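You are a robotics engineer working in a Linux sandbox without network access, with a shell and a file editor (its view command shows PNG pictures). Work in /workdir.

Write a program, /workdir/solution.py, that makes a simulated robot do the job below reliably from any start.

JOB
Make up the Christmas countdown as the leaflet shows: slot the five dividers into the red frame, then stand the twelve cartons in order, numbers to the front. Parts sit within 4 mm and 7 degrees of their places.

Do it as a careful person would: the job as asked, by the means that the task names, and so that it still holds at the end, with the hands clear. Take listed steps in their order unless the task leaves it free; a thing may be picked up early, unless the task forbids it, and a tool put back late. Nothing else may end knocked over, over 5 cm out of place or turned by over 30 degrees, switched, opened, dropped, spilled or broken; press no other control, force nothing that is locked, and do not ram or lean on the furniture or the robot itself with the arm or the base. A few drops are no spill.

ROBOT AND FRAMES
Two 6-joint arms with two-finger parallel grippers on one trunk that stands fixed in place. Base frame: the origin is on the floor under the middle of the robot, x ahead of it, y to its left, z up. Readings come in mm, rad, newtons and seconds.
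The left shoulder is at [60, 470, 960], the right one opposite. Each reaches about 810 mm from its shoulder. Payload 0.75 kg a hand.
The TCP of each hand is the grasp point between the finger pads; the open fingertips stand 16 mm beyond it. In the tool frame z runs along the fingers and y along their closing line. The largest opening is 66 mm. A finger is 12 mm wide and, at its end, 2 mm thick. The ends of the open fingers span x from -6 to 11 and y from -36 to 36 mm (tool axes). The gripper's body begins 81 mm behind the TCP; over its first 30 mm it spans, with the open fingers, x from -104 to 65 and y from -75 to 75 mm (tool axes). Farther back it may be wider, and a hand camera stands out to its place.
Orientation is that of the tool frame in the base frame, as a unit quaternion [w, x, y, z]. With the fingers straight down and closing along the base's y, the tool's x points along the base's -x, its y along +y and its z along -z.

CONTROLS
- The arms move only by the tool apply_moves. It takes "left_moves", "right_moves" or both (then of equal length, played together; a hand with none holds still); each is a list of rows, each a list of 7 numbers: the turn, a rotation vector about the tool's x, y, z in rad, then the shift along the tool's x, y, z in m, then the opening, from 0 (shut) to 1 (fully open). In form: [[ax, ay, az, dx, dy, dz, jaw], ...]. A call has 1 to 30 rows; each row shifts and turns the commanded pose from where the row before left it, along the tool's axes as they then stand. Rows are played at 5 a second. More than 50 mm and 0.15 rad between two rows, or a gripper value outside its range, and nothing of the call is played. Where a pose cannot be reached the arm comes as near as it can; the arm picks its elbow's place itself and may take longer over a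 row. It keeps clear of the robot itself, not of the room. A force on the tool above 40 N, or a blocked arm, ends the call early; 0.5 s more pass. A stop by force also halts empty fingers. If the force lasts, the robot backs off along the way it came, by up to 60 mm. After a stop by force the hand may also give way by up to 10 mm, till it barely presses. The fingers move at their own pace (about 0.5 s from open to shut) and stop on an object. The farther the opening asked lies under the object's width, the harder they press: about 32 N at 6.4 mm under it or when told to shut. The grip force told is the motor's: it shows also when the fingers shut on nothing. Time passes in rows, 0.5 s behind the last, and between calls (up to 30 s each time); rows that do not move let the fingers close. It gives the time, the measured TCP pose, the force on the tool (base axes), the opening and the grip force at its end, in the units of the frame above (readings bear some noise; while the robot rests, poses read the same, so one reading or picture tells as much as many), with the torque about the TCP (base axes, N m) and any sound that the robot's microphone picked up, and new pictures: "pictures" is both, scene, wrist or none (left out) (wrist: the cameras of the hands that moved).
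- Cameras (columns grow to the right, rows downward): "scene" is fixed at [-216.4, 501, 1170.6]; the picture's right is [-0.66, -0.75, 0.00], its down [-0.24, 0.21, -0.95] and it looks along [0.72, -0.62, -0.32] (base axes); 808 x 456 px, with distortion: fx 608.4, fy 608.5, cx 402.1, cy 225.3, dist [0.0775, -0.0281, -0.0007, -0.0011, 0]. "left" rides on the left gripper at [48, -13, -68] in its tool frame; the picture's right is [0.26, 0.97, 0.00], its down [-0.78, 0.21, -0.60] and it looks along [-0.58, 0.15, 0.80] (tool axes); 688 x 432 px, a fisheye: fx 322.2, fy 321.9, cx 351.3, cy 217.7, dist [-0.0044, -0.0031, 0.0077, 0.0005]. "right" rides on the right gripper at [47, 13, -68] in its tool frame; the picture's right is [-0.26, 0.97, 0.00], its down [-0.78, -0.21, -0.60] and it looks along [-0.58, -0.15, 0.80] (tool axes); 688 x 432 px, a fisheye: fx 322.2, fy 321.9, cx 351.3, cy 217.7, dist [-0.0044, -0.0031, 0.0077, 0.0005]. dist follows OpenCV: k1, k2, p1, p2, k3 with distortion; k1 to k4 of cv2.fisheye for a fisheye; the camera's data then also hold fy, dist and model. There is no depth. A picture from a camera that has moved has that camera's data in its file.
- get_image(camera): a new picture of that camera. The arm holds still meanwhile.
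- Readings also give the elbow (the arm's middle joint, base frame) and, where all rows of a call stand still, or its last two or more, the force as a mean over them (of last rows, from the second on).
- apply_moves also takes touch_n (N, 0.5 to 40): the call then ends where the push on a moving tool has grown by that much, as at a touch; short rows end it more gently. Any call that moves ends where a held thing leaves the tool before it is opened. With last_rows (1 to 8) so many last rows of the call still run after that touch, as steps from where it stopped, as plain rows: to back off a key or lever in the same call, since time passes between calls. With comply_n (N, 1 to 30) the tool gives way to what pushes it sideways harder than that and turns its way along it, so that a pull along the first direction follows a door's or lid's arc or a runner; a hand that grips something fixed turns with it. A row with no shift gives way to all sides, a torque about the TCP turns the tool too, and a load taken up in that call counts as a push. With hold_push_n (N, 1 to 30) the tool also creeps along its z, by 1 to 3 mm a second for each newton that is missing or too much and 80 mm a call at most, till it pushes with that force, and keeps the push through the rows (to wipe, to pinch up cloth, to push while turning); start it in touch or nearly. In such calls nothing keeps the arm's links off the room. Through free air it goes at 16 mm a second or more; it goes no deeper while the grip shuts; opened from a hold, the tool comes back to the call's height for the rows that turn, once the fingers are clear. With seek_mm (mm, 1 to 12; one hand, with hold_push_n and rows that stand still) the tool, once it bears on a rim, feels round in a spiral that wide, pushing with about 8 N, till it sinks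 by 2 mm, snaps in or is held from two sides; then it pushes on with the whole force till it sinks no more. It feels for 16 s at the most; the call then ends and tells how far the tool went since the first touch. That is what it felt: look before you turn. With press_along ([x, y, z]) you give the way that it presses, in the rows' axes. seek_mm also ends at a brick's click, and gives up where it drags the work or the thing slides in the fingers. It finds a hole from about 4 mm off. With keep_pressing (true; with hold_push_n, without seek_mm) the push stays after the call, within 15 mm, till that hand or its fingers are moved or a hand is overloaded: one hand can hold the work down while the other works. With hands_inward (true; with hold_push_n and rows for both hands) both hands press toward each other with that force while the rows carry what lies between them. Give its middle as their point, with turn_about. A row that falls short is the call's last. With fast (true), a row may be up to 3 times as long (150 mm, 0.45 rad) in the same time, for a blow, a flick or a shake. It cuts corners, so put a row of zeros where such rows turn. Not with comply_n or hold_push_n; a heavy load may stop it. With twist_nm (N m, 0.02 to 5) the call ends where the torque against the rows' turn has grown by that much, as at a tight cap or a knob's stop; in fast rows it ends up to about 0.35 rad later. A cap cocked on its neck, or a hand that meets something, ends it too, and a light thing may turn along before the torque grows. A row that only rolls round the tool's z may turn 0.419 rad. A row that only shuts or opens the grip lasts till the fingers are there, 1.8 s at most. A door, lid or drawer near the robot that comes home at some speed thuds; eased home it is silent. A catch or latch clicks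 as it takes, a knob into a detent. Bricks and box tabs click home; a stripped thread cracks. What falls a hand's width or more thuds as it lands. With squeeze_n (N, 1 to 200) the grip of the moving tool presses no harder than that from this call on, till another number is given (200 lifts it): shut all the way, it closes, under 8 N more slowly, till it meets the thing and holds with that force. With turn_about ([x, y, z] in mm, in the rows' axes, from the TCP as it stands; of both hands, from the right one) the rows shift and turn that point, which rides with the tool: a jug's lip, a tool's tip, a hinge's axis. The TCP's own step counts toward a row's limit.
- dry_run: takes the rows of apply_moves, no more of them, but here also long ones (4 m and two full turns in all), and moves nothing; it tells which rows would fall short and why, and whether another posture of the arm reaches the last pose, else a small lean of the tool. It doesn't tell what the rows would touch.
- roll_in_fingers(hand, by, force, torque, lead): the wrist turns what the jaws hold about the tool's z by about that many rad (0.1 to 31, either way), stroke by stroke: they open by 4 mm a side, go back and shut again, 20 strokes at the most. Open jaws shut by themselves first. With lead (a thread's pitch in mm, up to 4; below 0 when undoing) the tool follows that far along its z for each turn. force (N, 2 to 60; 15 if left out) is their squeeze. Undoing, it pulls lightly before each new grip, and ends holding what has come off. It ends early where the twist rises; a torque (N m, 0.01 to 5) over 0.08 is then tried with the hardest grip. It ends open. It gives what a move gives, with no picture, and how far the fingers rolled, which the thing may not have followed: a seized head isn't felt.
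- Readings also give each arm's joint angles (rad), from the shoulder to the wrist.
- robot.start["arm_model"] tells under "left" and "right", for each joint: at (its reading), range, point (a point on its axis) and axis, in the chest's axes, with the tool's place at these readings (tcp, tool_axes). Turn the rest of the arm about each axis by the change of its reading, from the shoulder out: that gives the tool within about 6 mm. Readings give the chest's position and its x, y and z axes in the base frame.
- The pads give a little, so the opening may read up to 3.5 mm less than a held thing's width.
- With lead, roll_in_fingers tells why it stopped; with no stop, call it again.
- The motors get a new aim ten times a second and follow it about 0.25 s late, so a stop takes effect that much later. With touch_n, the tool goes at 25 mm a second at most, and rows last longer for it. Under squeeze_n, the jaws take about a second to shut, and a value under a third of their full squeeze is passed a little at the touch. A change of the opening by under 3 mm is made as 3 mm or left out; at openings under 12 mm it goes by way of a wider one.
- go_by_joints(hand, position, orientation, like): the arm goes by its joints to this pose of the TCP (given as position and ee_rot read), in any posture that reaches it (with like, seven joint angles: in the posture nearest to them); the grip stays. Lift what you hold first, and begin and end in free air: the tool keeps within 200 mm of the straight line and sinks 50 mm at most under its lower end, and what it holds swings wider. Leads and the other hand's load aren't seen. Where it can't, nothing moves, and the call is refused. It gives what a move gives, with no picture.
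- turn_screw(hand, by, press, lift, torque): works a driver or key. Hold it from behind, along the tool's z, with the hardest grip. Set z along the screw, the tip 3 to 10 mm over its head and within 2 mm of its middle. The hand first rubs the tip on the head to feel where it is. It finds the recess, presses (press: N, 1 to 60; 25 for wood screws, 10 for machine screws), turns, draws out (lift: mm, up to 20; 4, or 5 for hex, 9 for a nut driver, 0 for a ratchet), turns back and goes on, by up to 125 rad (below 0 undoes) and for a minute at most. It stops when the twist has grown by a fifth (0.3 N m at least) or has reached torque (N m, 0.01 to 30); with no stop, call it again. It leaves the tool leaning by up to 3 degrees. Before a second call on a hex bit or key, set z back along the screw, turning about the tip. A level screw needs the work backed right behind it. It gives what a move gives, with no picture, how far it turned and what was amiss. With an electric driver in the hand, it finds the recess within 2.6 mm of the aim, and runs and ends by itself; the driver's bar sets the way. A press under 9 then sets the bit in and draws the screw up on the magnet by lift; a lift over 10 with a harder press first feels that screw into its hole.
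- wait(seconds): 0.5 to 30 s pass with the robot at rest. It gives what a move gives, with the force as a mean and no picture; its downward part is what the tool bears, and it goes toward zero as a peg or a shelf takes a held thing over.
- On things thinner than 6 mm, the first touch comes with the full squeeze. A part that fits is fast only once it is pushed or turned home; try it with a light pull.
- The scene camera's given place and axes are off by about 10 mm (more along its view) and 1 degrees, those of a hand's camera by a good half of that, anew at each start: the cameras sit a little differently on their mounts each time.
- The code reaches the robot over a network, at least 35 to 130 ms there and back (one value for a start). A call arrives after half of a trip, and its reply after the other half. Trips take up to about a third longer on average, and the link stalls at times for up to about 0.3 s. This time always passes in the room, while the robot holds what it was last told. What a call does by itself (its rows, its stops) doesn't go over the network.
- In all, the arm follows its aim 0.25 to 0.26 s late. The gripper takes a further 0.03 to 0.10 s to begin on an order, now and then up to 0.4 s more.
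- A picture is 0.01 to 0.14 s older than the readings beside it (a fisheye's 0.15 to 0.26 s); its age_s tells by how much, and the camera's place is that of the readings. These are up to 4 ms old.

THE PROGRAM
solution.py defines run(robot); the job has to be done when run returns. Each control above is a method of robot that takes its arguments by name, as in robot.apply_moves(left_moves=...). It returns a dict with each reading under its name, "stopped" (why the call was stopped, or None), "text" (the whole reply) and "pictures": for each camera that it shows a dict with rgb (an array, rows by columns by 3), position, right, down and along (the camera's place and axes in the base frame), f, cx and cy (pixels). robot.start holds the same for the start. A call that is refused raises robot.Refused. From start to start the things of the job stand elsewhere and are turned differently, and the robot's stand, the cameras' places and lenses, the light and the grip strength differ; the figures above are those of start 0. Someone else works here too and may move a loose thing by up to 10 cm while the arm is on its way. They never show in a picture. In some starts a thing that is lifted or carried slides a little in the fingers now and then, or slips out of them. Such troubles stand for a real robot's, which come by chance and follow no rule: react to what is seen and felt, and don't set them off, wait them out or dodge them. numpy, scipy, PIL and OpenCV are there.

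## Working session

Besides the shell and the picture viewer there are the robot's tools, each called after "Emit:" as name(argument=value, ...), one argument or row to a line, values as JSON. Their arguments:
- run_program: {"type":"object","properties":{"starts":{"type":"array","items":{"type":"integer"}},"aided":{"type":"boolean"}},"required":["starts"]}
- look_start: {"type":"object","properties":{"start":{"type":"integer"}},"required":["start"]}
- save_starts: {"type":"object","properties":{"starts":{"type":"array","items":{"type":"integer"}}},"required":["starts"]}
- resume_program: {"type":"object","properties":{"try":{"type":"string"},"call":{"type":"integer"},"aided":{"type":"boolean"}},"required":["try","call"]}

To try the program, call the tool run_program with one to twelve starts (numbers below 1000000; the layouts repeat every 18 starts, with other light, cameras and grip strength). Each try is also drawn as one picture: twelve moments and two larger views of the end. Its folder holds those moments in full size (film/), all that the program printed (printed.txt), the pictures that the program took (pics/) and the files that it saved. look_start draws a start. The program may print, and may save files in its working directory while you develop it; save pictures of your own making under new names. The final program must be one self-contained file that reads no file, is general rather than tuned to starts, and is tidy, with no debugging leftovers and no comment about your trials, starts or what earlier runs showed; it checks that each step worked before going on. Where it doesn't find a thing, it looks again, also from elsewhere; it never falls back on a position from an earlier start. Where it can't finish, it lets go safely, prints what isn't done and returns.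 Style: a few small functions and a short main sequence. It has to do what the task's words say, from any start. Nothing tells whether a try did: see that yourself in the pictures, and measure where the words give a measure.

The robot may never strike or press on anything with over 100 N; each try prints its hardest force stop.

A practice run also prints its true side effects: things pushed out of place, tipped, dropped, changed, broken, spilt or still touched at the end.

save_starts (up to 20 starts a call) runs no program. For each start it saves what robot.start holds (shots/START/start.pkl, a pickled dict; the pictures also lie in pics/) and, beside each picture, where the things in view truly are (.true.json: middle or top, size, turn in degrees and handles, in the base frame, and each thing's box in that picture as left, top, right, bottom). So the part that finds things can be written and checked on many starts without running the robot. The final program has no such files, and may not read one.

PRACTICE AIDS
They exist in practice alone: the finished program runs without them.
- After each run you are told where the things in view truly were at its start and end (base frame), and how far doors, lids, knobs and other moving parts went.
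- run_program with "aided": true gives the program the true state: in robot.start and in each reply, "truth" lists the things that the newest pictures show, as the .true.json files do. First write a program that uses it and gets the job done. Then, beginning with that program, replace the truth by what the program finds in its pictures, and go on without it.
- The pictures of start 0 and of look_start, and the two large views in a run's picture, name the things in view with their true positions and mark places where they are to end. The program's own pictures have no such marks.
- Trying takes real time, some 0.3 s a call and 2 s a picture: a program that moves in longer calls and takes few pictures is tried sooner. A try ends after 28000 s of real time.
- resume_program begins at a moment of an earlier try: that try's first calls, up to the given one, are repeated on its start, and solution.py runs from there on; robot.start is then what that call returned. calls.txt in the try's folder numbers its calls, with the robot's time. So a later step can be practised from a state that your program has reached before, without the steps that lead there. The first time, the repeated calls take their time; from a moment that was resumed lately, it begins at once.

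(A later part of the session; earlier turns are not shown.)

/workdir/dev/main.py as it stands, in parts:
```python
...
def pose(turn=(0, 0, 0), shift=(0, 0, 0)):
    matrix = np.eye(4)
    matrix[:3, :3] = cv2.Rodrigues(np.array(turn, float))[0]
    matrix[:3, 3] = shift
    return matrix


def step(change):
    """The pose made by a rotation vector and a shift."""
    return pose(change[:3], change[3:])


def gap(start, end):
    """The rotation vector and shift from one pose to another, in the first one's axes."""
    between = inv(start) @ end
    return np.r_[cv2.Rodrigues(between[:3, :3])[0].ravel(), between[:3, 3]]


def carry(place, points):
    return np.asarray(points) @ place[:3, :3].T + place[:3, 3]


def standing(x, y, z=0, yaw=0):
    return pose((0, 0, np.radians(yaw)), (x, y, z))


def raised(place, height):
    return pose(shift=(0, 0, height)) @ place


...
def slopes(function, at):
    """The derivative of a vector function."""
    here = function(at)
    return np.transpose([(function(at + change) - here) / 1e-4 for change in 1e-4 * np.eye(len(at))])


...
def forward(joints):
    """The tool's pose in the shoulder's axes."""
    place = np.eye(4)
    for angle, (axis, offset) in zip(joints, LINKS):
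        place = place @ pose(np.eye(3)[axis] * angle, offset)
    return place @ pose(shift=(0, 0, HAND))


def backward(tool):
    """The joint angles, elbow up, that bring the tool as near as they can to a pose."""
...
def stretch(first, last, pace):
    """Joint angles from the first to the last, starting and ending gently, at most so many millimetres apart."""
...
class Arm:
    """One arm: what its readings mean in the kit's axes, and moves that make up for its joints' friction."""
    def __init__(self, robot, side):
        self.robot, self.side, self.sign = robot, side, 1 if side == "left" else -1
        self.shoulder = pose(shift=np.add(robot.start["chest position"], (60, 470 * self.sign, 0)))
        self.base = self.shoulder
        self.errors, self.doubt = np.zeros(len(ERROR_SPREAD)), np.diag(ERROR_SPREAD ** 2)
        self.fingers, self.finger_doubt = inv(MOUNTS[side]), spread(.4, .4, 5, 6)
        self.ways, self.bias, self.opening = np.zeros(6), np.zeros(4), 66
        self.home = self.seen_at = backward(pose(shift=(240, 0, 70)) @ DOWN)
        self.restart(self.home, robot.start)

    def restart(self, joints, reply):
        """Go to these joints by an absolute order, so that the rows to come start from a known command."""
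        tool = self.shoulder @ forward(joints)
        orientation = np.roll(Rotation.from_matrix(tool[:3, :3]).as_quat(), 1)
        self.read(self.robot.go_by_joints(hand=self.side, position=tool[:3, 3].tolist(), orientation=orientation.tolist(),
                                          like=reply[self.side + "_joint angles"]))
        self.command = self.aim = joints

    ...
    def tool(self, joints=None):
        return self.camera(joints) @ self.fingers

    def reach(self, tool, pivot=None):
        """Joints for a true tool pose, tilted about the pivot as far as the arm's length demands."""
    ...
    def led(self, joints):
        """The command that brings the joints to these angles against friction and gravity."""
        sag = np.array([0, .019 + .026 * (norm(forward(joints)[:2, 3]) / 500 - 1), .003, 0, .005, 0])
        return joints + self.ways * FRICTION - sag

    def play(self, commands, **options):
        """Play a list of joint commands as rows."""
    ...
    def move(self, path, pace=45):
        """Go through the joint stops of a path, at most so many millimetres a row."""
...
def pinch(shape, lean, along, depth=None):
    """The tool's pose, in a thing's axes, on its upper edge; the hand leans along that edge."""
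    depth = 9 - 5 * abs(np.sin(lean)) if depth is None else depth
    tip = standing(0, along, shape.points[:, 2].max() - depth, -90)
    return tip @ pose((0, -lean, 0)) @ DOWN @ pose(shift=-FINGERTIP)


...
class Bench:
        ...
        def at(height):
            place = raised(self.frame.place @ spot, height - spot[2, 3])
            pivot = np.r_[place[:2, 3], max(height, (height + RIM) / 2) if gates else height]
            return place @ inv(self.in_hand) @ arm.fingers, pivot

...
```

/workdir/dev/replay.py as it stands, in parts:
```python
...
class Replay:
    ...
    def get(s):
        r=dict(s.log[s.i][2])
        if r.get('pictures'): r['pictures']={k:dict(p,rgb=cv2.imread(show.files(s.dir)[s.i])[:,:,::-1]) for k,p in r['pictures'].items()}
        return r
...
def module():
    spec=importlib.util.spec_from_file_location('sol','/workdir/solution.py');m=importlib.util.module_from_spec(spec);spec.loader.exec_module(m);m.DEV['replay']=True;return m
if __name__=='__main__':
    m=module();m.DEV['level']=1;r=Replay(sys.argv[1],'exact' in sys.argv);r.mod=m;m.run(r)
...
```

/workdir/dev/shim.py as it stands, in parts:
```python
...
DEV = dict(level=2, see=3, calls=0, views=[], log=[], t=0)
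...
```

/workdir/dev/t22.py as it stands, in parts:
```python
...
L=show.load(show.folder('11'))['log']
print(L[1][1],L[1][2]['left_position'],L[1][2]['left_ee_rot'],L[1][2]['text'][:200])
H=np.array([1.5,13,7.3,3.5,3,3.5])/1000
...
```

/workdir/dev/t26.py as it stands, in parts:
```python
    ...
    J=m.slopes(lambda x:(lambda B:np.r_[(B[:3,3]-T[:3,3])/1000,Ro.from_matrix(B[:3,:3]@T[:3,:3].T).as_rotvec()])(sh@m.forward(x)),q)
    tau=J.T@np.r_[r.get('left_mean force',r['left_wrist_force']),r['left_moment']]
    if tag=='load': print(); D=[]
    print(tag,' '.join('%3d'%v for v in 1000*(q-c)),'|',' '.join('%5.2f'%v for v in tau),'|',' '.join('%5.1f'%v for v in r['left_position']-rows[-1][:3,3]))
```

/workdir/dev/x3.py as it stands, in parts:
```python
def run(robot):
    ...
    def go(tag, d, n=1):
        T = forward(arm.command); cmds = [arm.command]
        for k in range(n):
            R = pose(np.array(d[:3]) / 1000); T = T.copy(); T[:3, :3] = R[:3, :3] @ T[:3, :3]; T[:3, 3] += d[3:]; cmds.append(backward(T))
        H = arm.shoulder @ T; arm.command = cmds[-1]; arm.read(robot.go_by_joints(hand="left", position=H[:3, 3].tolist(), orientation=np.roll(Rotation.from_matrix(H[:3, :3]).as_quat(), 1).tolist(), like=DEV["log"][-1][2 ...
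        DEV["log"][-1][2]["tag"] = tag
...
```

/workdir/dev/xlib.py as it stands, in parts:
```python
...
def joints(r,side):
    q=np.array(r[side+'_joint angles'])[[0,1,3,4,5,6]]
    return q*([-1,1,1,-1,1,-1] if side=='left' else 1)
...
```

Emit:
run_program(
  starts=[0,2,9],
)

```text
start 0: the program ran to its end; ended at 1121 s after 684 calls; force stops 0; side effects: none; picture: runs/017_start0/film.png
truly, at the start (base frame, mm): long divider middle [433.0, -20.0, 759.0], turned -90.0 degrees; long divider middle [378.0, -20.0, 759.0], turned -90.0 degrees; short divider middle [443.0, 205.0, 759.0], turned -90.0 degrees; short divider middle [383.0, 205.0, 759.0], turned -90.0 degrees; short divider middle [423.0, -245.0, 759.0], turned -90.0 degrees; red favor carton middle [634.0, -331.0, 775.0], turned 142.0 degrees; cream favor carton middle [549.0, 128.0, 775.0], turned -71.0 degrees; green favor carton middle [538.0, -245.0, 775.0], turned -78.0 degrees; pink favor carton middle [623.0, 205.0, 775.0], turned -94.0 degrees; teal favor carton middle [623.0, -170.0, 775.0], turned -81.0 degrees; gold favor carton middle [538.0, 280.0, 775.0], turned -104.0 degrees; white favor carton middle [623.0, 130.0, 775.0], turned -85.0 degrees; blue favor carton middle [538.0, -320.0, 775.0], turned -98.0 degrees; orange favor carton middle [538.0, 205.0, 775.0], turned -78.0 degrees; purple favor carton middle [538.0, -170.0, 775.0], turned -94.0 degrees; brown favor carton middle [641.0, 266.0, 775.0], turned 25.0 degrees
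truly, at the end (base frame, mm): long divider middle [612.0, -10.0, 762.0], turned -100.0 degrees; long divider middle [570.0, -3.0, 762.0], turned -100.0 degrees; short divider middle [598.0, 35.0, 765.0], turned -10.0 degrees; short divider middle [596.0, -10.0, 750.0], turned -101.0 degrees; short divider middle [424.0, -245.0, 759.0], turned -90.0 degrees; red favor carton middle [634.0, -331.0, 775.0], turned 142.0 degrees; cream favor carton middle [550.0, 128.0, 775.0], turned -71.0 degrees; green favor carton middle [538.0, -245.0, 775.0], turned -78.0 degrees; pink favor carton middle [624.0, 205.0, 775.0], turned -94.0 degrees; teal favor carton middle [624.0, -170.0, 775.0], turned -81.0 degrees; gold favor carton middle [539.0, 280.0, 775.0], turned -104.0 degrees; white favor carton middle [624.0, 130.0, 775.0], turned -85.0 degrees; blue favor carton middle [538.0, -320.0, 775.0], turned -98.0 degrees; orange favor carton middle [539.0, 205.0, 775.0], turned -78.0 degrees; purple favor carton middle [539.0, -170.0, 775.0], turned -94.0 degrees; brown favor carton middle [642.0, 266.0, 775.0], turned 25.0 degrees
long divider does not go in
long divider does not go in
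long divider does not go in
long divider is not where it was
Not done: short divider could not be put in its place
real 1173 cpu 88 calls 684 sim 1120.6

start 2: the program ran to its end; ended at 872 s after 553 calls; force stops 0; side effects: divider short1 is still touched; picture: runs/017_start2/film.png
truly, at the start (base frame, mm): long divider middle [333.0, -70.0, 759.0], turned -90.0 degrees; long divider middle [278.0, -70.0, 759.0], turned -90.0 degrees; short divider middle [343.0, 155.0, 759.0], turned -90.0 degrees; short divider middle [283.0, 155.0, 759.0], turned -90.0 degrees; short divider middle [323.0, -295.0, 759.0], turned -90.0 degrees; red favor carton middle [523.0, -370.0, 775.0], turned -85.0 degrees; cream favor carton middle [438.0, 80.0, 775.0], turned -98.0 degrees; green favor carton middle [419.0, -310.0, 775.0], turned -34.0 degrees; pink favor carton middle [523.0, 155.0, 775.0], turned -94.0 degrees; teal favor carton middle [523.0, -220.0, 775.0], turned -81.0 degrees; gold favor carton middle [438.0, 230.0, 775.0], turned -104.0 degrees; white favor carton middle [523.0, 80.0, 775.0], turned -85.0 degrees; blue favor carton middle [438.0, -370.0, 775.0], turned -98.0 degrees; orange favor carton middle [438.0, 155.0, 775.0], turned -78.0 degrees; purple favor carton middle [438.0, -220.0, 775.0], turned -94.0 degrees; brown favor carton middle [523.0, 230.0, 775.0], turned -81.0 degrees
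truly, at the end (base frame, mm): long divider middle [524.0, -70.0, 762.0], turned 92.0 degrees; long divider middle [482.0, -72.0, 762.0], turned 92.0 degrees; short divider middle [501.0, -29.0, 762.0], turned 2.0 degrees; short divider middle [444.0, -55.0, 787.0], turned 171.0 degrees; short divider middle [323.0, -295.0, 759.0], turned -90.0 degrees; red favor carton middle [523.0, -370.0, 775.0], turned -85.0 degrees; cream favor carton middle [438.0, 80.0, 775.0], turned -98.0 degrees; green favor carton middle [419.0, -310.0, 775.0], turned -34.0 degrees; pink favor carton middle [523.0, 155.0, 775.0], turned -94.0 degrees; teal favor carton middle [523.0, -220.0, 775.0], turned -81.0 degrees; gold favor carton middle [438.0, 230.0, 775.0], turned -104.0 degrees; white favor carton middle [523.0, 80.0, 775.0], turned -85.0 degrees; blue favor carton middle [438.0, -370.0, 775.0], turned -98.0 degrees; orange favor carton middle [438.0, 155.0, 775.0], turned -78.0 degrees; purple favor carton middle [438.0, -220.0, 775.0], turned -94.0 degrees; brown favor carton middle [523.0, 230.0, 775.0], turned -81.0 degrees
long divider does not go in
long divider does not go in
short divider is not where it was
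short divider does not go in
short divider does not go in
Traceback (most recent call last):
  File "solution.py", line 1091, in run
    try: _run(Recorder(robot))
         ~~~~^^^^^^^^^^^^^^^^^
  File "solution.py", line 1053, in run
    bench.install(part)
    ~~~~~~~~~~~~~^^^^^^
  File "solution.py", line 1032, in install
    self.put(end, spot)
    ~~~~~~~~^^^^^^^^^^^
  File "solution.py", line 993, in put
    arm.move([arm.reach(raised(arm.tool(), RIM))], pace=10)
    ~~~~~~~~^^^^^^^^^^^^^^^^^^^^^^^^^^^^^^^^^^^^^^^^^^^^^^^
  File "solution.py", line 616, in move
    self.play(commands[first:first + 30])
    ~~~~~~~~~^^^^^^^^^^^^^^^^^^^^^^^^^^^^
  File "solution.py", line 597, in play
    reply = self.robot.apply_moves(**{self.side + "_moves": rows}, **options)
  File "solution.py", line 1086, in call
    r = getattr(s.robot, name)(**kw); DEV["calls"] += 1; s.save(name, kw, r); return r
Refused: row 1 steps farther than a row can; nothing moved
real 1129 cpu 61 calls 552 sim 870.3

start 9: the program ran to its end; ended at 935 s after 581 calls; force stops 0; side effects: none; picture: runs/017_start9/film.png
truly, at the start (base frame, mm): long divider middle [383.0, 80.0, 759.0], turned -90.0 degrees; long divider middle [328.0, 80.0, 759.0], turned -90.0 degrees; short divider middle [393.0, 305.0, 759.0], turned -90.0 degrees; short divider middle [333.0, 305.0, 759.0], turned -90.0 degrees; short divider middle [373.0, -145.0, 759.0], turned -90.0 degrees; red favor carton middle [573.0, -220.0, 775.0], turned -85.0 degrees; cream favor carton middle [488.0, 230.0, 775.0], turned -98.0 degrees; green favor carton middle [507.0, -133.0, 775.0], turned -43.0 degrees; pink favor carton middle [573.0, 305.0, 775.0], turned -94.0 degrees; teal favor carton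 middle [583.0, -80.0, 775.0], turned -63.0 degrees; gold favor carton middle [508.0, 389.0, 775.0], turned -132.0 degrees; white favor carton middle [573.0, 230.0, 775.0], turned -85.0 degrees; blue favor carton middle [488.0, -220.0, 775.0], turned -98.0 degrees; orange favor carton middle [488.0, 305.0, 775.0], turned -78.0 degrees; purple favor carton middle [488.0, -70.0, 775.0], turned -94.0 degrees; brown favor carton middle [590.0, 371.0, 775.0], turned 60.0 degrees
truly, at the end (base frame, mm): long divider middle [542.0, 77.0, 762.0], turned -91.0 degrees; long divider middle [500.0, 77.0, 762.0], turned -91.0 degrees; short divider middle [521.0, 77.0, 762.0], turned -1.0 degrees; short divider middle [521.0, 119.0, 762.0], turned -1.0 degrees; short divider middle [521.0, 35.0, 762.0], turned -1.0 degrees; red favor carton middle [563.0, 139.0, 778.0], turned -90.0 degrees; cream favor carton middle [562.0, 97.0, 778.0], turned -91.0 degrees; green favor carton middle [562.0, 55.0, 778.0], turned -91.0 degrees; pink favor carton middle [561.0, 14.0, 778.0], turned -91.0 degrees; teal favor carton middle [521.0, 140.0, 778.0], turned -91.0 degrees; gold favor carton middle [521.0, 96.0, 778.0], turned -91.0 degrees; white favor carton middle [520.0, 55.0, 778.0], turned -91.0 degrees; blue favor carton middle [519.0, 14.0, 778.0], turned -91.0 degrees; orange favor carton middle [479.0, 140.0, 778.0], turned -91.0 degrees; purple favor carton middle [479.0, 98.0, 778.0], turned -91.0 degrees; brown favor carton middle [479.0, 56.0, 778.0], turned 89.0 degrees
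carton 9 (orange) is not where it was
real 891 cpu 43 calls 581 sim 935.3
```

```bash
cd /workdir; grep -n "plan long" runs/017_start2/notes.txt | head -3; awk '/plan long/{f=1} f' runs/017_start2/notes.txt | head -90 | cut -c1-190
```

```text
96:[62 132] plan long divider right lean 15 along 21 cost 4 (2 + 2) direct 4 to [21.  0.  3.] twist 0
318:[277 423] plan long divider right lean 15 along 21 cost 4 (2 + 2) direct 4 to [-21.   0.   3.] twist 0
[62 132] plan long divider right lean 15 along 21 cost 4 (2 + 2) direct 4 to [21.  0.  3.] twist 0
[65 152] frame right 1 0.69 [ 0.02 -0.02 -0.02] [-0.69  0.69 -1.44] sd [0.97 1.2  0.94] [0.18 0.32 0.28] at [0. 0. 0.]
[65 152] see long divider 0.36 [-0.09 -0.29 -0.15] [-0.77 -0.54  0.43]
[67 156]    ease 30.9 [ 0.5 -0.6 -1.5  0. ] bias [-0.5  0.3  0.   0. ] fz 2.8 elbow 1.10
[68 157]    ease 24.9 [-0.5 -1.2 -0.7 -0. ] bias [-0.8  0.8  1.   0. ] fz 3.6 elbow 1.10
[69 158]    ease 18.9 [-1.7 -3.2 -3.7 -0. ] bias [-0.5  1.6  1.   0. ] fz 3.6 elbow 1.11
[70 159]    ease 18.9 [-0.1  0.1 -1.8 -0.1] bias [0.7 3.8 3.6 0. ] fz 2.1 elbow 1.08
[71 160] pinched 1.7 lean 15.2 along 21.1 height 16.5 lateral -0.1
[75 172] in hand 1 0.52 [ 1.55  0.42 -0.45] [-0.18  3.04  2.38] sd [2.43 0.28 0.35] [0.26 1.6  1.87]
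[75 172] frame right 1 0.7 [ 0.03 -0.06 -0.02] [0.06 0.13 0.88] sd [0.84 0.8  0.77] [0.05 0.18 0.1 ] at [0. 0. 0.]
[77 175]    ease 40.0 [ 1.1 -1.3  0.8  0. ] bias [-0.6  1.1  0.   0. ] fz 3.6 elbow 1.16
[78 176] in hand 1 0.5 [ 1.04  0.15 -0.13] [0.1  1.61 0.93] sd [2.19 0.26 0.33] [0.24 1.41 1.76]
[78 176] frame right 1 0.73 [ 0.07 -0.01 -0.05] [ 0.    0.46 -0.02] sd [0.55 0.53 0.53] [0.05 0.12 0.09] at [0. 0. 0.]
[79 177]    ease 36.0 [-0.4  1.   0.6  0.2] bias [-1.4  2.   0.   0. ] fz 4.6 elbow 1.17
[80 178]    ease 33.5 [-0.6  0.9 -0.1  0.2] bias [-1.4  1.3  0.   0. ] fz 2.4 elbow 1.17
[81 179]    ease 32.5 [-0.2 -0.5 -0.4  0.2] bias [-0.9  0.7  0.   0. ] fz 3.6 elbow 1.18
[82 181]    ease 26.0 [ 0.1 -0.1  0.   0.1] bias [-0.9  1.1  0.   0. ] fz 3.8 elbow 1.17
[83 182]    ease 24.7 [ 0.3 -0.1  1.1  0.1] bias [-0.9  1.1  0.   0. ] fz 3.4 elbow 1.18
[84 184]    ease 19.4 [ 0.4 -0.3  2.7  0.2] bias [-0.9  1.1  0.   0. ] fz 6.2 elbow 1.18
[85 185]    ease 18.6 [ 0.6 -0.6  2.6  0.2] bias [-0.9  1.1 -1.9  0. ] fz 8.6 elbow 1.18
[86 186]    ease 16.5 [ 1.6  0.1  6.6 -0. ] bias [-1.3  1.5 -3.7  0. ] fz 15.1 elbow 1.18
[87 187] in hand 1 0.48 [-0.44 -0.04 -0.18] [0.07 0.69 0.81] sd [2.31 0.29 0.33] [0.25 1.45 1.85]
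[87 187] frame right 1 0.6 [ 0.11 -0.21  0.16] [ 1.5  -0.66 -1.17] sd [1.13 1.12 0.55] [0.07 0.1  0.09] at [0. 0. 0.]
[87 187] down dip 0.0 end 4.0 lowest 10.7 [-0.44  1.55  8.55] [-0.61  0.36 -0.47]
[90 192] in hand 1 0.54 [-0.75  0.26  0.07] [-0.06 -0.22  0.71] sd [2.3  0.26 0.32] [0.24 1.43 1.86]
[90 192] frame right 1 0.67 [ 0.01 -0.08  0.06] [ 0.46 -0.27  0.35] sd [0.84 0.81 0.56] [0.05 0.18 0.09] at [0.25 1.1  0.79]
[92 194]    ease 40.0 [-1.9 -2.5 -2.6  0. ] bias [0.  1.8 1.2 0. ] fz 1.1 elbow 1.13
[93 195] in hand 1 0.53 [-0.54 -0.07  0.14] [ 0.1  -0.39  0.08] sd [2.3  0.25 0.32] [0.24 1.43 1.82]
[93 195] frame right 1 0.73 [ 0.01  0.01 -0.02] [-0.24 -0.04 -0.01] sd [0.66 0.64 0.41] [0.05 0.12 0.08] at [0.3  1.22 0.7 ]
[94 196]    ease 36.0 [-1.3 -1.1 -0.7  0.3] bias [1.2 3.5 3.  0. ] fz 1.6 elbow 1.12
[95 197]    ease 33.5 [-0.4 -0.4 -1.3  0.3] bias [2.2 4.3 3.  0. ] fz 2.8 elbow 1.11
[96 199]    ease 26.0 [1.5 0.4 0.9 0.3] bias [2.5 4.7 3.9 0. ] fz 2.5 elbow 1.11
[97 200]    ease 24.7 [2.  1.3 2.8 0.2] bias [1.4 4.4 3.9 0. ] fz 4.4 elbow 1.11
[98 201]    ease 24.2 [2.5 1.7 1.8 0.3] bias [0.  3.5 1.9 0. ] fz 6.2 elbow 1.12
[99 202]    ease 23.9 [1.5 1.5 0.4 0.4] bias [-1.7  2.3  0.6  0. ] fz 4.6 elbow 1.13
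[100 203]    ease 23.7 [1.2 1.3 1.  0.2] bias [-2.7  1.2  0.6 -0.3] fz 4.5 elbow 1.14
[101 204]    ease 19.4 [1.3 1.3 9.2 0.1] bias [-3.6  0.3  0.6 -0.3] fz 12.6 elbow 1.14
[102 206]    ease 19.4 [ 1.7  1.7  9.2 -0. ] bias [-4.6 -0.6 -5.8 -0.3] fz 16.8 elbow 1.16
[102 206] BLOCKED at 15.8 lowest 18.1
[103 206] in hand 1 0.54 [ 1.71 -0.21  0.56] [0.35 0.59 0.19] sd [2.06 0.26 0.33] [0.24 1.32 1.72]
[103 206] frame right 1 0.65 [ 0.1   0.26 -0.16] [ 0.08  0.28 -0.25] sd [1.18 1.17 0.48] [0.06 0.1  0.08] at [0.29 1.14 0.74]
[106 211] in hand 1 0.52 [ 0.2   0.34 -0.42] [-0.27  0.13 -0.02] sd [2.14 0.25 0.32] [0.24 1.34 1.8 ]
[106 211] frame right 1 0.68 [ 0.03 -0.06  0.01] [ 0.4  -0.46  0.22] sd [0.81 0.79 0.5 ] [0.05 0.16 0.09] at [-0.    1.56  0.86]
[108 214]    ease 40.0 [2.2 0.7 2.5 0.1] bias [-0.7  0.   0.   0. ] fz 3.2 elbow 1.15
[109 215] in hand 1 0.52 [ 0.03 -0.08  0.02] [ 0.01 -0.13 -0.3 ] sd [2.15 0.26 0.32] [0.25 1.35 1.79]
[109 215] frame right 1 0.71 [-0.   -0.04  0.02] [-0.05 -0.08 -0.01] sd [0.67 0.65 0.43] [0.05 0.14 0.08] at [0.02 1.71 0.85]
[110 216]    ease 36.0 [ 3.8  1.7  3.7 -0.1] bias [-2.3 -0.5 -1.6  0. ] fz 4.8 elbow 1.15
[111 217]    ease 33.5 [ 0.7 -0.8 -1.6 -0.1] bias [-4.9 -1.7 -4.2  0. ] fz 3.4 elbow 1.18
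[112 219]    ease 26.0 [ 0.7 -0.8  1.8 -0.2] bias [-5.5 -1.2 -3.1  0. ] fz 3.2 elbow 1.18
[113 220]    ease 24.7 [ 0.6 -1.   1.3 -0.2] bias [-6.  -0.7 -4.4  0. ] fz 4.2 elbow 1.19
[114 221]    ease 24.2 [-0.2 -1.  -2.2 -0.1] bias [-6.5  0.  -5.3  0. ] fz 4.1 elbow 1.19
[115 222]    ease 23.9 [-0.3 -1.  -1.8 -0.1] bias [-6.5  0.7 -3.7  0. ] fz 2.5 elbow 1.19
[116 223]    ease 23.7 [-0.4 -0.9 -1.3 -0.2] bias [-6.5  1.5 -2.4  0. ] fz 2.6 elbow 1.19
[117 224]    ease 19.4 [ 0.2 -0.6  4.2 -0.2] bias [-6.5  2.1 -1.5  0. ] fz 7.0 elbow 1.19
[118 225]    ease 19.4 [ 0.5 -0.8  2.1 -0.4] bias [-6.5  2.6 -4.5  0. ] fz 7.5 elbow 1.19
[119 226]    ease 18.5 [ 0.7 -0.5  3.9 -0.2] bias [-6.8  3.1 -5.9  0. ] fz 11.6 elbow 1.19
[120 228]    ease 16.5 [ 2.   0.9  7.6 -0.4] bias [-7.3  3.4 -8.6  0. ] fz 18.0 elbow 1.18
[121 228] in hand 1 0.47 [-0.52 -0.54 -0.08] [ 0.14  0.1  -0.05] sd [2.16 0.28 0.34] [0.26 1.35 1.79]
[121 228] frame right 1 0.58 [ 0.12  0.05 -0.06] [ 0.16 -1.11 -2.76] sd [1.19 1.18 0.52] [0.07 0.09 0.08] at [0.04 1.67 0.87]
[121 228] down dip 0.0 end 4.0 lowest 10.3 [-1.73  1.32  9.29] [-1.39  0.62 -0.51]
[124 234] in hand 1 0.43 [-0.59  0.56 -0.12] [-0.26 -0.25  0.5 ] sd [2.25 0.26 0.32] [0.24 1.41 1.85]
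[124 234] frame right 1 0.69 [ 0.01 -0.21  0.04] [-1.85 -0.29 -0.13] sd [0.86 0.83 0.57] [0.04 0.17 0.09] at [-0.03  2.37  3.13]
[126 236]    ease 40.0 [ 0.6 -0.1  0.5  0. ] bias [-0.7  1.   0.   0. ] fz 3.5 elbow 1.12
[127 237] in hand 1 0.51 [-0.41 -0.02  0.06] [ 0.03 -0.22  0.09] sd [2.22 0.26 0.32] [0.24 1.4  1.79]
[127 237] frame right 1 0.72 [-0.01 -0.   -0.01] [-0.36  0.13 -0.2 ] sd [0.67 0.65 0.39] [0.05 0.12 0.08] at [0.06 1.59 3.38]
[128 239]    ease 36.0 [ 0.7 -0.8  0.7  0.1] bias [-0.7  1.   0.   0. ] fz 3.3 elbow 1.12
[129 240]    ease 33.5 [-0.3 -0.2  0.9  0.1] bias [-1.1  1.6  0.   0. ] fz 4.3 elbow 1.12
[130 241]    ease 26.0 [-1.  -0.8 -1.9  0.1] bias [-1.1  1.6  0.   0. ] fz 2.5 elbow 1.13
[131 242]    ease 24.7 [-2.  -1.4 -2.1  0.1] bias [-0.5  2.1  1.3  0. ] fz 2.9 elbow 1.13
[132 243]    ease 24.2 [-1.8 -1.2 -1.5  0.1] bias [0.9 3.1 2.8 0. ] fz 1.7 elbow 1.12
[133 244]    ease 23.9 [-0.7  0.1 -0.7  0.1] bias [2.2 3.9 3.9 0. ] fz 2.0 elbow 1.11
[134 246]    ease 19.4 [1.3 1.7 5.3 0.4] bias [2.7 3.9 3.9 0. ] fz 6.6 elbow 1.10
[135 247]    ease 19.4 [2.2 2.4 3.7 0.3] bias [ 1.8  2.8  0.1 -0.3] fz 7.5 elbow 1.10
[135 247] BLOCKED at 15.8 lowest 13.1
[136 248] in hand 1 0.39 [-0.52  0.11  0.46] [0.16 0.15 0.41] sd [2.29 0.27 0.34] [0.25 1.4  1.88]
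[136 248] frame right 1 0.73 [-0.03 -0.97  0.78] [ 3.81 -2.43 -2.59] sd [1.16 1.15 0.44] [0.06 0.09 0.07] at [0.05 1.45 3.44]
[139 253] in hand 1 0.43 [-0.96 -0.   -0.48] [-0.17 -0.48  0.58] sd [2.31 0.25 0.32] [0.24 1.41 1.89]
[139 253] frame right 1 0.69 [ 0.05  0.13 -0.07] [ 0.32 -0.39 -0.26] sd [0.82 0.79 0.55] [0.04 0.17 0.09] at [1.26 3.79 5.35]
[141 256]    ease 40.0 [ 1.  -0.7 -0.1  0.2] bias [-1.  2.  0.  0.] fz 2.6 elbow 1.04
[142 256] in hand 1 0.53 [-0.32 -0.1   0.01] [ 0.03 -0.23  0.03] sd [2.3  0.26 0.32] [0.24 1.4  1.86]
[142 256] frame right 1 0.72 [ 0.   -0.04  0.02] [ 0.   -0.12 -0.  ] sd [0.65 0.63 0.4 ] [0.05 0.12 0.08] at [1.19 4.02 5.5 ]
[143 258]    ease 36.0 [1.4 0.6 1.  0.2] bias [-1.8  2.5  0.   0. ] fz 3.0 elbow 1.03
[144 259]    ease 33.5 [2.5 1.5 3.3 0. ] bias [-2.9  2.1  0.   0. ] fz 4.1 elbow 1.04
[145 260]    ease 32.5 [ 1.1  0.8 -0.4  0.1] bias [-4.6  1.  -2.3  0. ] fz 2.5 elbow 1.05
[146 261]    ease 32.0 [-0.5 -0.1 -2.1  0.1] bias [-5.4  0.5 -2.3  0. ] fz 1.0 elbow 1.06
[147 262]    ease 26.0 [0.4 1.  4.4 0.3] bias [-5.1  0.5 -0.8  0. ] fz 3.4 elbow 1.06
[148 263]    ease 26.0 [0.  0.8 0.5 0.3] bias [-5.4 -0.3 -3.9  0. ] fz 3.2 elbow 1.07
[149 264]    ease 24.7 [0.  0.6 2.4 0.2] bias [-5.4 -0.8 -3.9  0. ] fz 7.2 elbow 1.07
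[150 266]    ease 19.4 [ 1.4  1.8 10.   0. ] bias [-5.4 -1.3 -5.5  0. ] fz 13.6 elbow 1.07
[151 267]    ease 19.4 [ 3.1  3.1  9.7 -0.1] bias [ -6.4  -2.5 -12.5   0. ] fz 20.2 elbow 1.08
```

```bash
cd /workdir/dev; cat > sim.py <<'EOF'
import replay,numpy as np,sys
from numpy.linalg import inv,norm,solve
from scipy.spatial.transform import Rotation as Ro
m=replay.module(); m.DEV['level']=0; np.set_printoptions(precision=2,suppress=True,linewidth=200)
rng=np.random.default_rng(1)
class Fake:
    def __init__(s):
        s.start={'chest position':[0,0,960],'left_joint angles':[0]*7}; s.sh=m.pose(shift=(60,470,960))
        s.H=m.FRICTION*rng.uniform(.8,1.3)*rng.uniform(.8,1.2,6); s.g=rng.normal(size=6)*[1,3,3,2,2,1]/1000
    def jit(s): return m.step(rng.normal(size=6)*[.002,.002,.002,.25,.25,.25])
    def settle(s):
        d=m.gap(s.solved,s.cmd)
        if norm(d[:3])>.01 or norm(d[3:])>.5:
            s.solved=s.cmd@s.jit(); s.aim=m.backward(s.solved)
        a=s.aim+s.g+np.array([0,.019+.026*(norm(s.cmd[:2,3])/500-1),.003,0,.005,0])
        q=np.clip(s.q,a-s.H,a+s.H); s.q=q+(q!=s.q)*rng.normal(size=6)*[.4,.7,.7,.7,.7,.7]/1000
    def reply(s):
        T=s.sh@m.forward(s.q)
        return {'left_ee_rot':np.roll(Ro.from_matrix(T[:3,:3]).as_quat(),1).round(3),'left_position':T[:3,3].round(1),'left_width':2,'stopped':None,'text':'','left_wrist_force':[0,0,0],'left_joint angles':0}
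    def go_by_joints(s,position,orientation,**k):
        s.cmd=s.solved=inv(s.sh)@m.pose(Ro.from_quat(np.roll(orientation,-1)).as_rotvec(),position)@s.jit(); s.q=s.aim=m.backward(s.cmd); return s.reply()
    def apply_moves(s,left_moves,**k):
        for r in left_moves: s.cmd=s.cmd@m.step(np.array(r[:6])*(1,1,1,1000,1000,1000)); s.settle()
        return s.reply()
def cases(n):
    r=np.random.default_rng(5); arm=m.Arm(Fake(),'left'); out=[]
    while len(out)<n:
        x,y,lean=r.uniform(421,605),r.uniform(-60,140),r.choice([15,25,35,42,48])
        g=m.pinch(m.CARTON,np.radians(lean),0)
        p=min((m.standing(x,y,775,yaw) for yaw in (0,180)),key=lambda p:norm(m.carry(inv(arm.shoulder)@p@g,(0,0,-200))))
        if norm(m.gap(p@g,arm.tool(arm.reach(p@g,p[:3,3])))[:3])<(.2 if lean==48 else .001): out.append((p,g))
    return out
def trial(ctrl,p,g,heights=(11,7,4.5)):
    arm=m.Arm(Fake(),'left'); at=lambda h:(m.raised(p,h)@g,p[:3,3]+(0,0,h))
    arm.restart(arm.reach(*at(110)),arm.reply); arm.move([arm.reach(*at(46))]); arm.move([arm.reach(*at(16))],pace=15); arm.state={}
    n=0
    for h in heights: miss=ctrl(arm,*at(h)); n+=1
    for h in (3.5,3,2.5):
        if abs(miss[:2]).max()<.8: break
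        miss=ctrl(arm,*at(h)); n+=1
    a=miss; b=ctrl(arm,*at(-5)); c=ctrl(arm,*at(-14)); d=ctrl(arm,*at(-24))
    return np.r_[a[:3],b[:3],c[:3],d[:3],n,arm.joints[2]]
def report(name,ctrl,C,**k):
    R=np.array([trial(ctrl,p,g,**k) for p,g in C]); cross=abs((R[:,:2]+R[:,3:5])/2).max(1)
    for sel,tag in((R[:,-1]<.7,'far '),(R[:,-1]>=.7,'near')):
        r=R[sel]; print(name.ljust(16),tag,'rms',np.sqrt((r[:,:12]**2).mean(0)).round(1),'n %.1f'%r[:,12].mean(),'P(>1.1) %.2f'%(cross[sel]>1.1).mean(),'P(after>1.5) %.2f'%(abs(r[:,[3,4,6,7,9,10]]).max(1)>1.5).mean())
def finish(arm,end,tool,pivot):
    c=m.stretch(arm.command,end,4); arm.play(c[1:]+c[-1:]); arm.aim=arm.reach(tool,pivot); return arm.miss(pivot)
def jac(arm,pivot):
    T=inv(arm.tool())
    def f(q): e=arm.tool(q)@T; return np.r_[m.carry(e,pivot),np.degrees(e[1,0])]
    return m.slopes(f,arm.joints)
def subset(used,gain,flip,dead=(.4,.4,1.2,.4)):
    used=np.array(used,float)
    def ctrl(arm,tool,pivot):
        miss=arm.miss(pivot); miss=miss*(abs(miss)>dead); J=jac(arm,pivot)*used
        dq=-gain*used*(J.T@solve(J@J.T+np.diag([1e3,1e3,1e3,100]),miss)); st=arm.state; st['b']=st.get('b',0)+dq
        q=arm.reach(tool,pivot); want=q-arm.aim+dq
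        arm.ways=np.where((np.array(flip)>0)&(abs(want)>1e-3),np.sign(want),arm.ways)
        return finish(arm,arm.led(q)+st['b'],tool,pivot)
    return ctrl
if __name__=='__main__':
    C=cases(120)
    report('shift',m.Arm.ease,C)
    report('wrist',subset([0,1,0,1,1,1],.7,[0]*6),C)
    report('waist+p',subset([1,1,0,0,1,1],.7,[0]*6),C)
    report('all5',subset([1,1,0,1,1,1],.7,[0]*6),C)
    report('all6',subset([1,1,1,1,1,1],.7,[0]*6),C)
    report('wrist flip',subset([0,1,0,1,1,1],.7,[0,0,0,1,1,0]),C)
    report('waist+p flip',subset([1,1,0,0,1,1],.7,[1,0,0,0,1,0]),C)
EOF
time python sim.py
```

```text
shift            far  rms [0.6 0.3 1.3 1.  0.9 2.7 1.7 0.6 2.8 1.  1.2 3.6] n 3.7 P(>1.1) 0.20 P(after>1.5) 0.60
shift            near rms [0.6 0.4 1.  1.2 0.9 1.7 1.3 0.8 1.8 1.2 0.9 1.7] n 3.9 P(>1.1) 0.16 P(after>1.5) 0.57
wrist            far  rms [0.8 0.4 2.  1.4 0.6 1.8 0.9 1.2 4.1 1.2 1.1 2.7] n 4.2 P(>1.1) 0.00 P(after>1.5) 0.91
wrist            near rms [0.5 0.4 1.1 0.9 0.7 1.7 0.8 0.8 1.6 0.9 0.7 1.3] n 3.7 P(>1.1) 0.03 P(after>1.5) 0.29
waist+p          far  rms [0.4 0.4 2.  0.9 0.9 2.1 0.7 1.  2.5 1.1 1.  2.9] n 3.3 P(>1.1) 0.00 P(after>1.5) 0.70
waist+p          near rms [0.5 0.5 1.  1.  0.7 1.6 1.  0.7 1.3 0.9 0.7 1.2] n 3.9 P(>1.1) 0.06 P(after>1.5) 0.36
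all5             far  rms [0.7 0.5 2.  1.  0.7 3.1 1.  0.7 3.3 0.7 0.7 1.2] n 4.0 P(>1.1) 0.00 P(after>1.5) 0.36
all5             near rms [0.4 0.4 0.9 0.9 0.6 1.3 0.9 0.7 1.5 1.  0.8 1.4] n 3.5 P(>1.1) 0.03 P(after>1.5) 0.36
all6             far  rms [0.6 0.4 1.7 1.  0.7 2.1 1.1 0.7 2.2 1.4 0.7 2.2] n 4.0 P(>1.1) 0.00 P(after>1.5) 0.45
all6             near rms [0.5 0.4 0.9 0.9 0.7 1.5 1.  0.7 1.2 0.9 0.6 1.1] n 3.6 P(>1.1) 0.03 P(after>1.5) 0.36
wrist flip       far  rms [0.4 0.4 2.1 1.2 1.1 2.7 0.9 0.6 2.7 0.9 0.6 2.4] n 3.9 P(>1.1) 0.00 P(after>1.5) 0.55
wrist flip       near rms [0.4 0.4 1.1 0.9 0.6 1.5 0.9 0.6 1.3 0.9 0.7 1.3] n 3.5 P(>1.1) 0.05 P(after>1.5) 0.28
waist+p flip     far  rms [0.8 0.7 2.5 1.2 0.8 3.5 1.4 1.3 3.6 1.2 1.1 3.2] n 4.4 P(>1.1) 0.18 P(after>1.5) 0.91
waist+p flip     near rms [0.6 0.4 1.  0.9 0.8 1.6 1.1 0.7 1.4 0.9 0.9 1.2] n 3.8 P(>1.1) 0.06 P(after>1.5) 0.39
real	0m43.121s
user	0m42.224s
sys	0m0.170s
```

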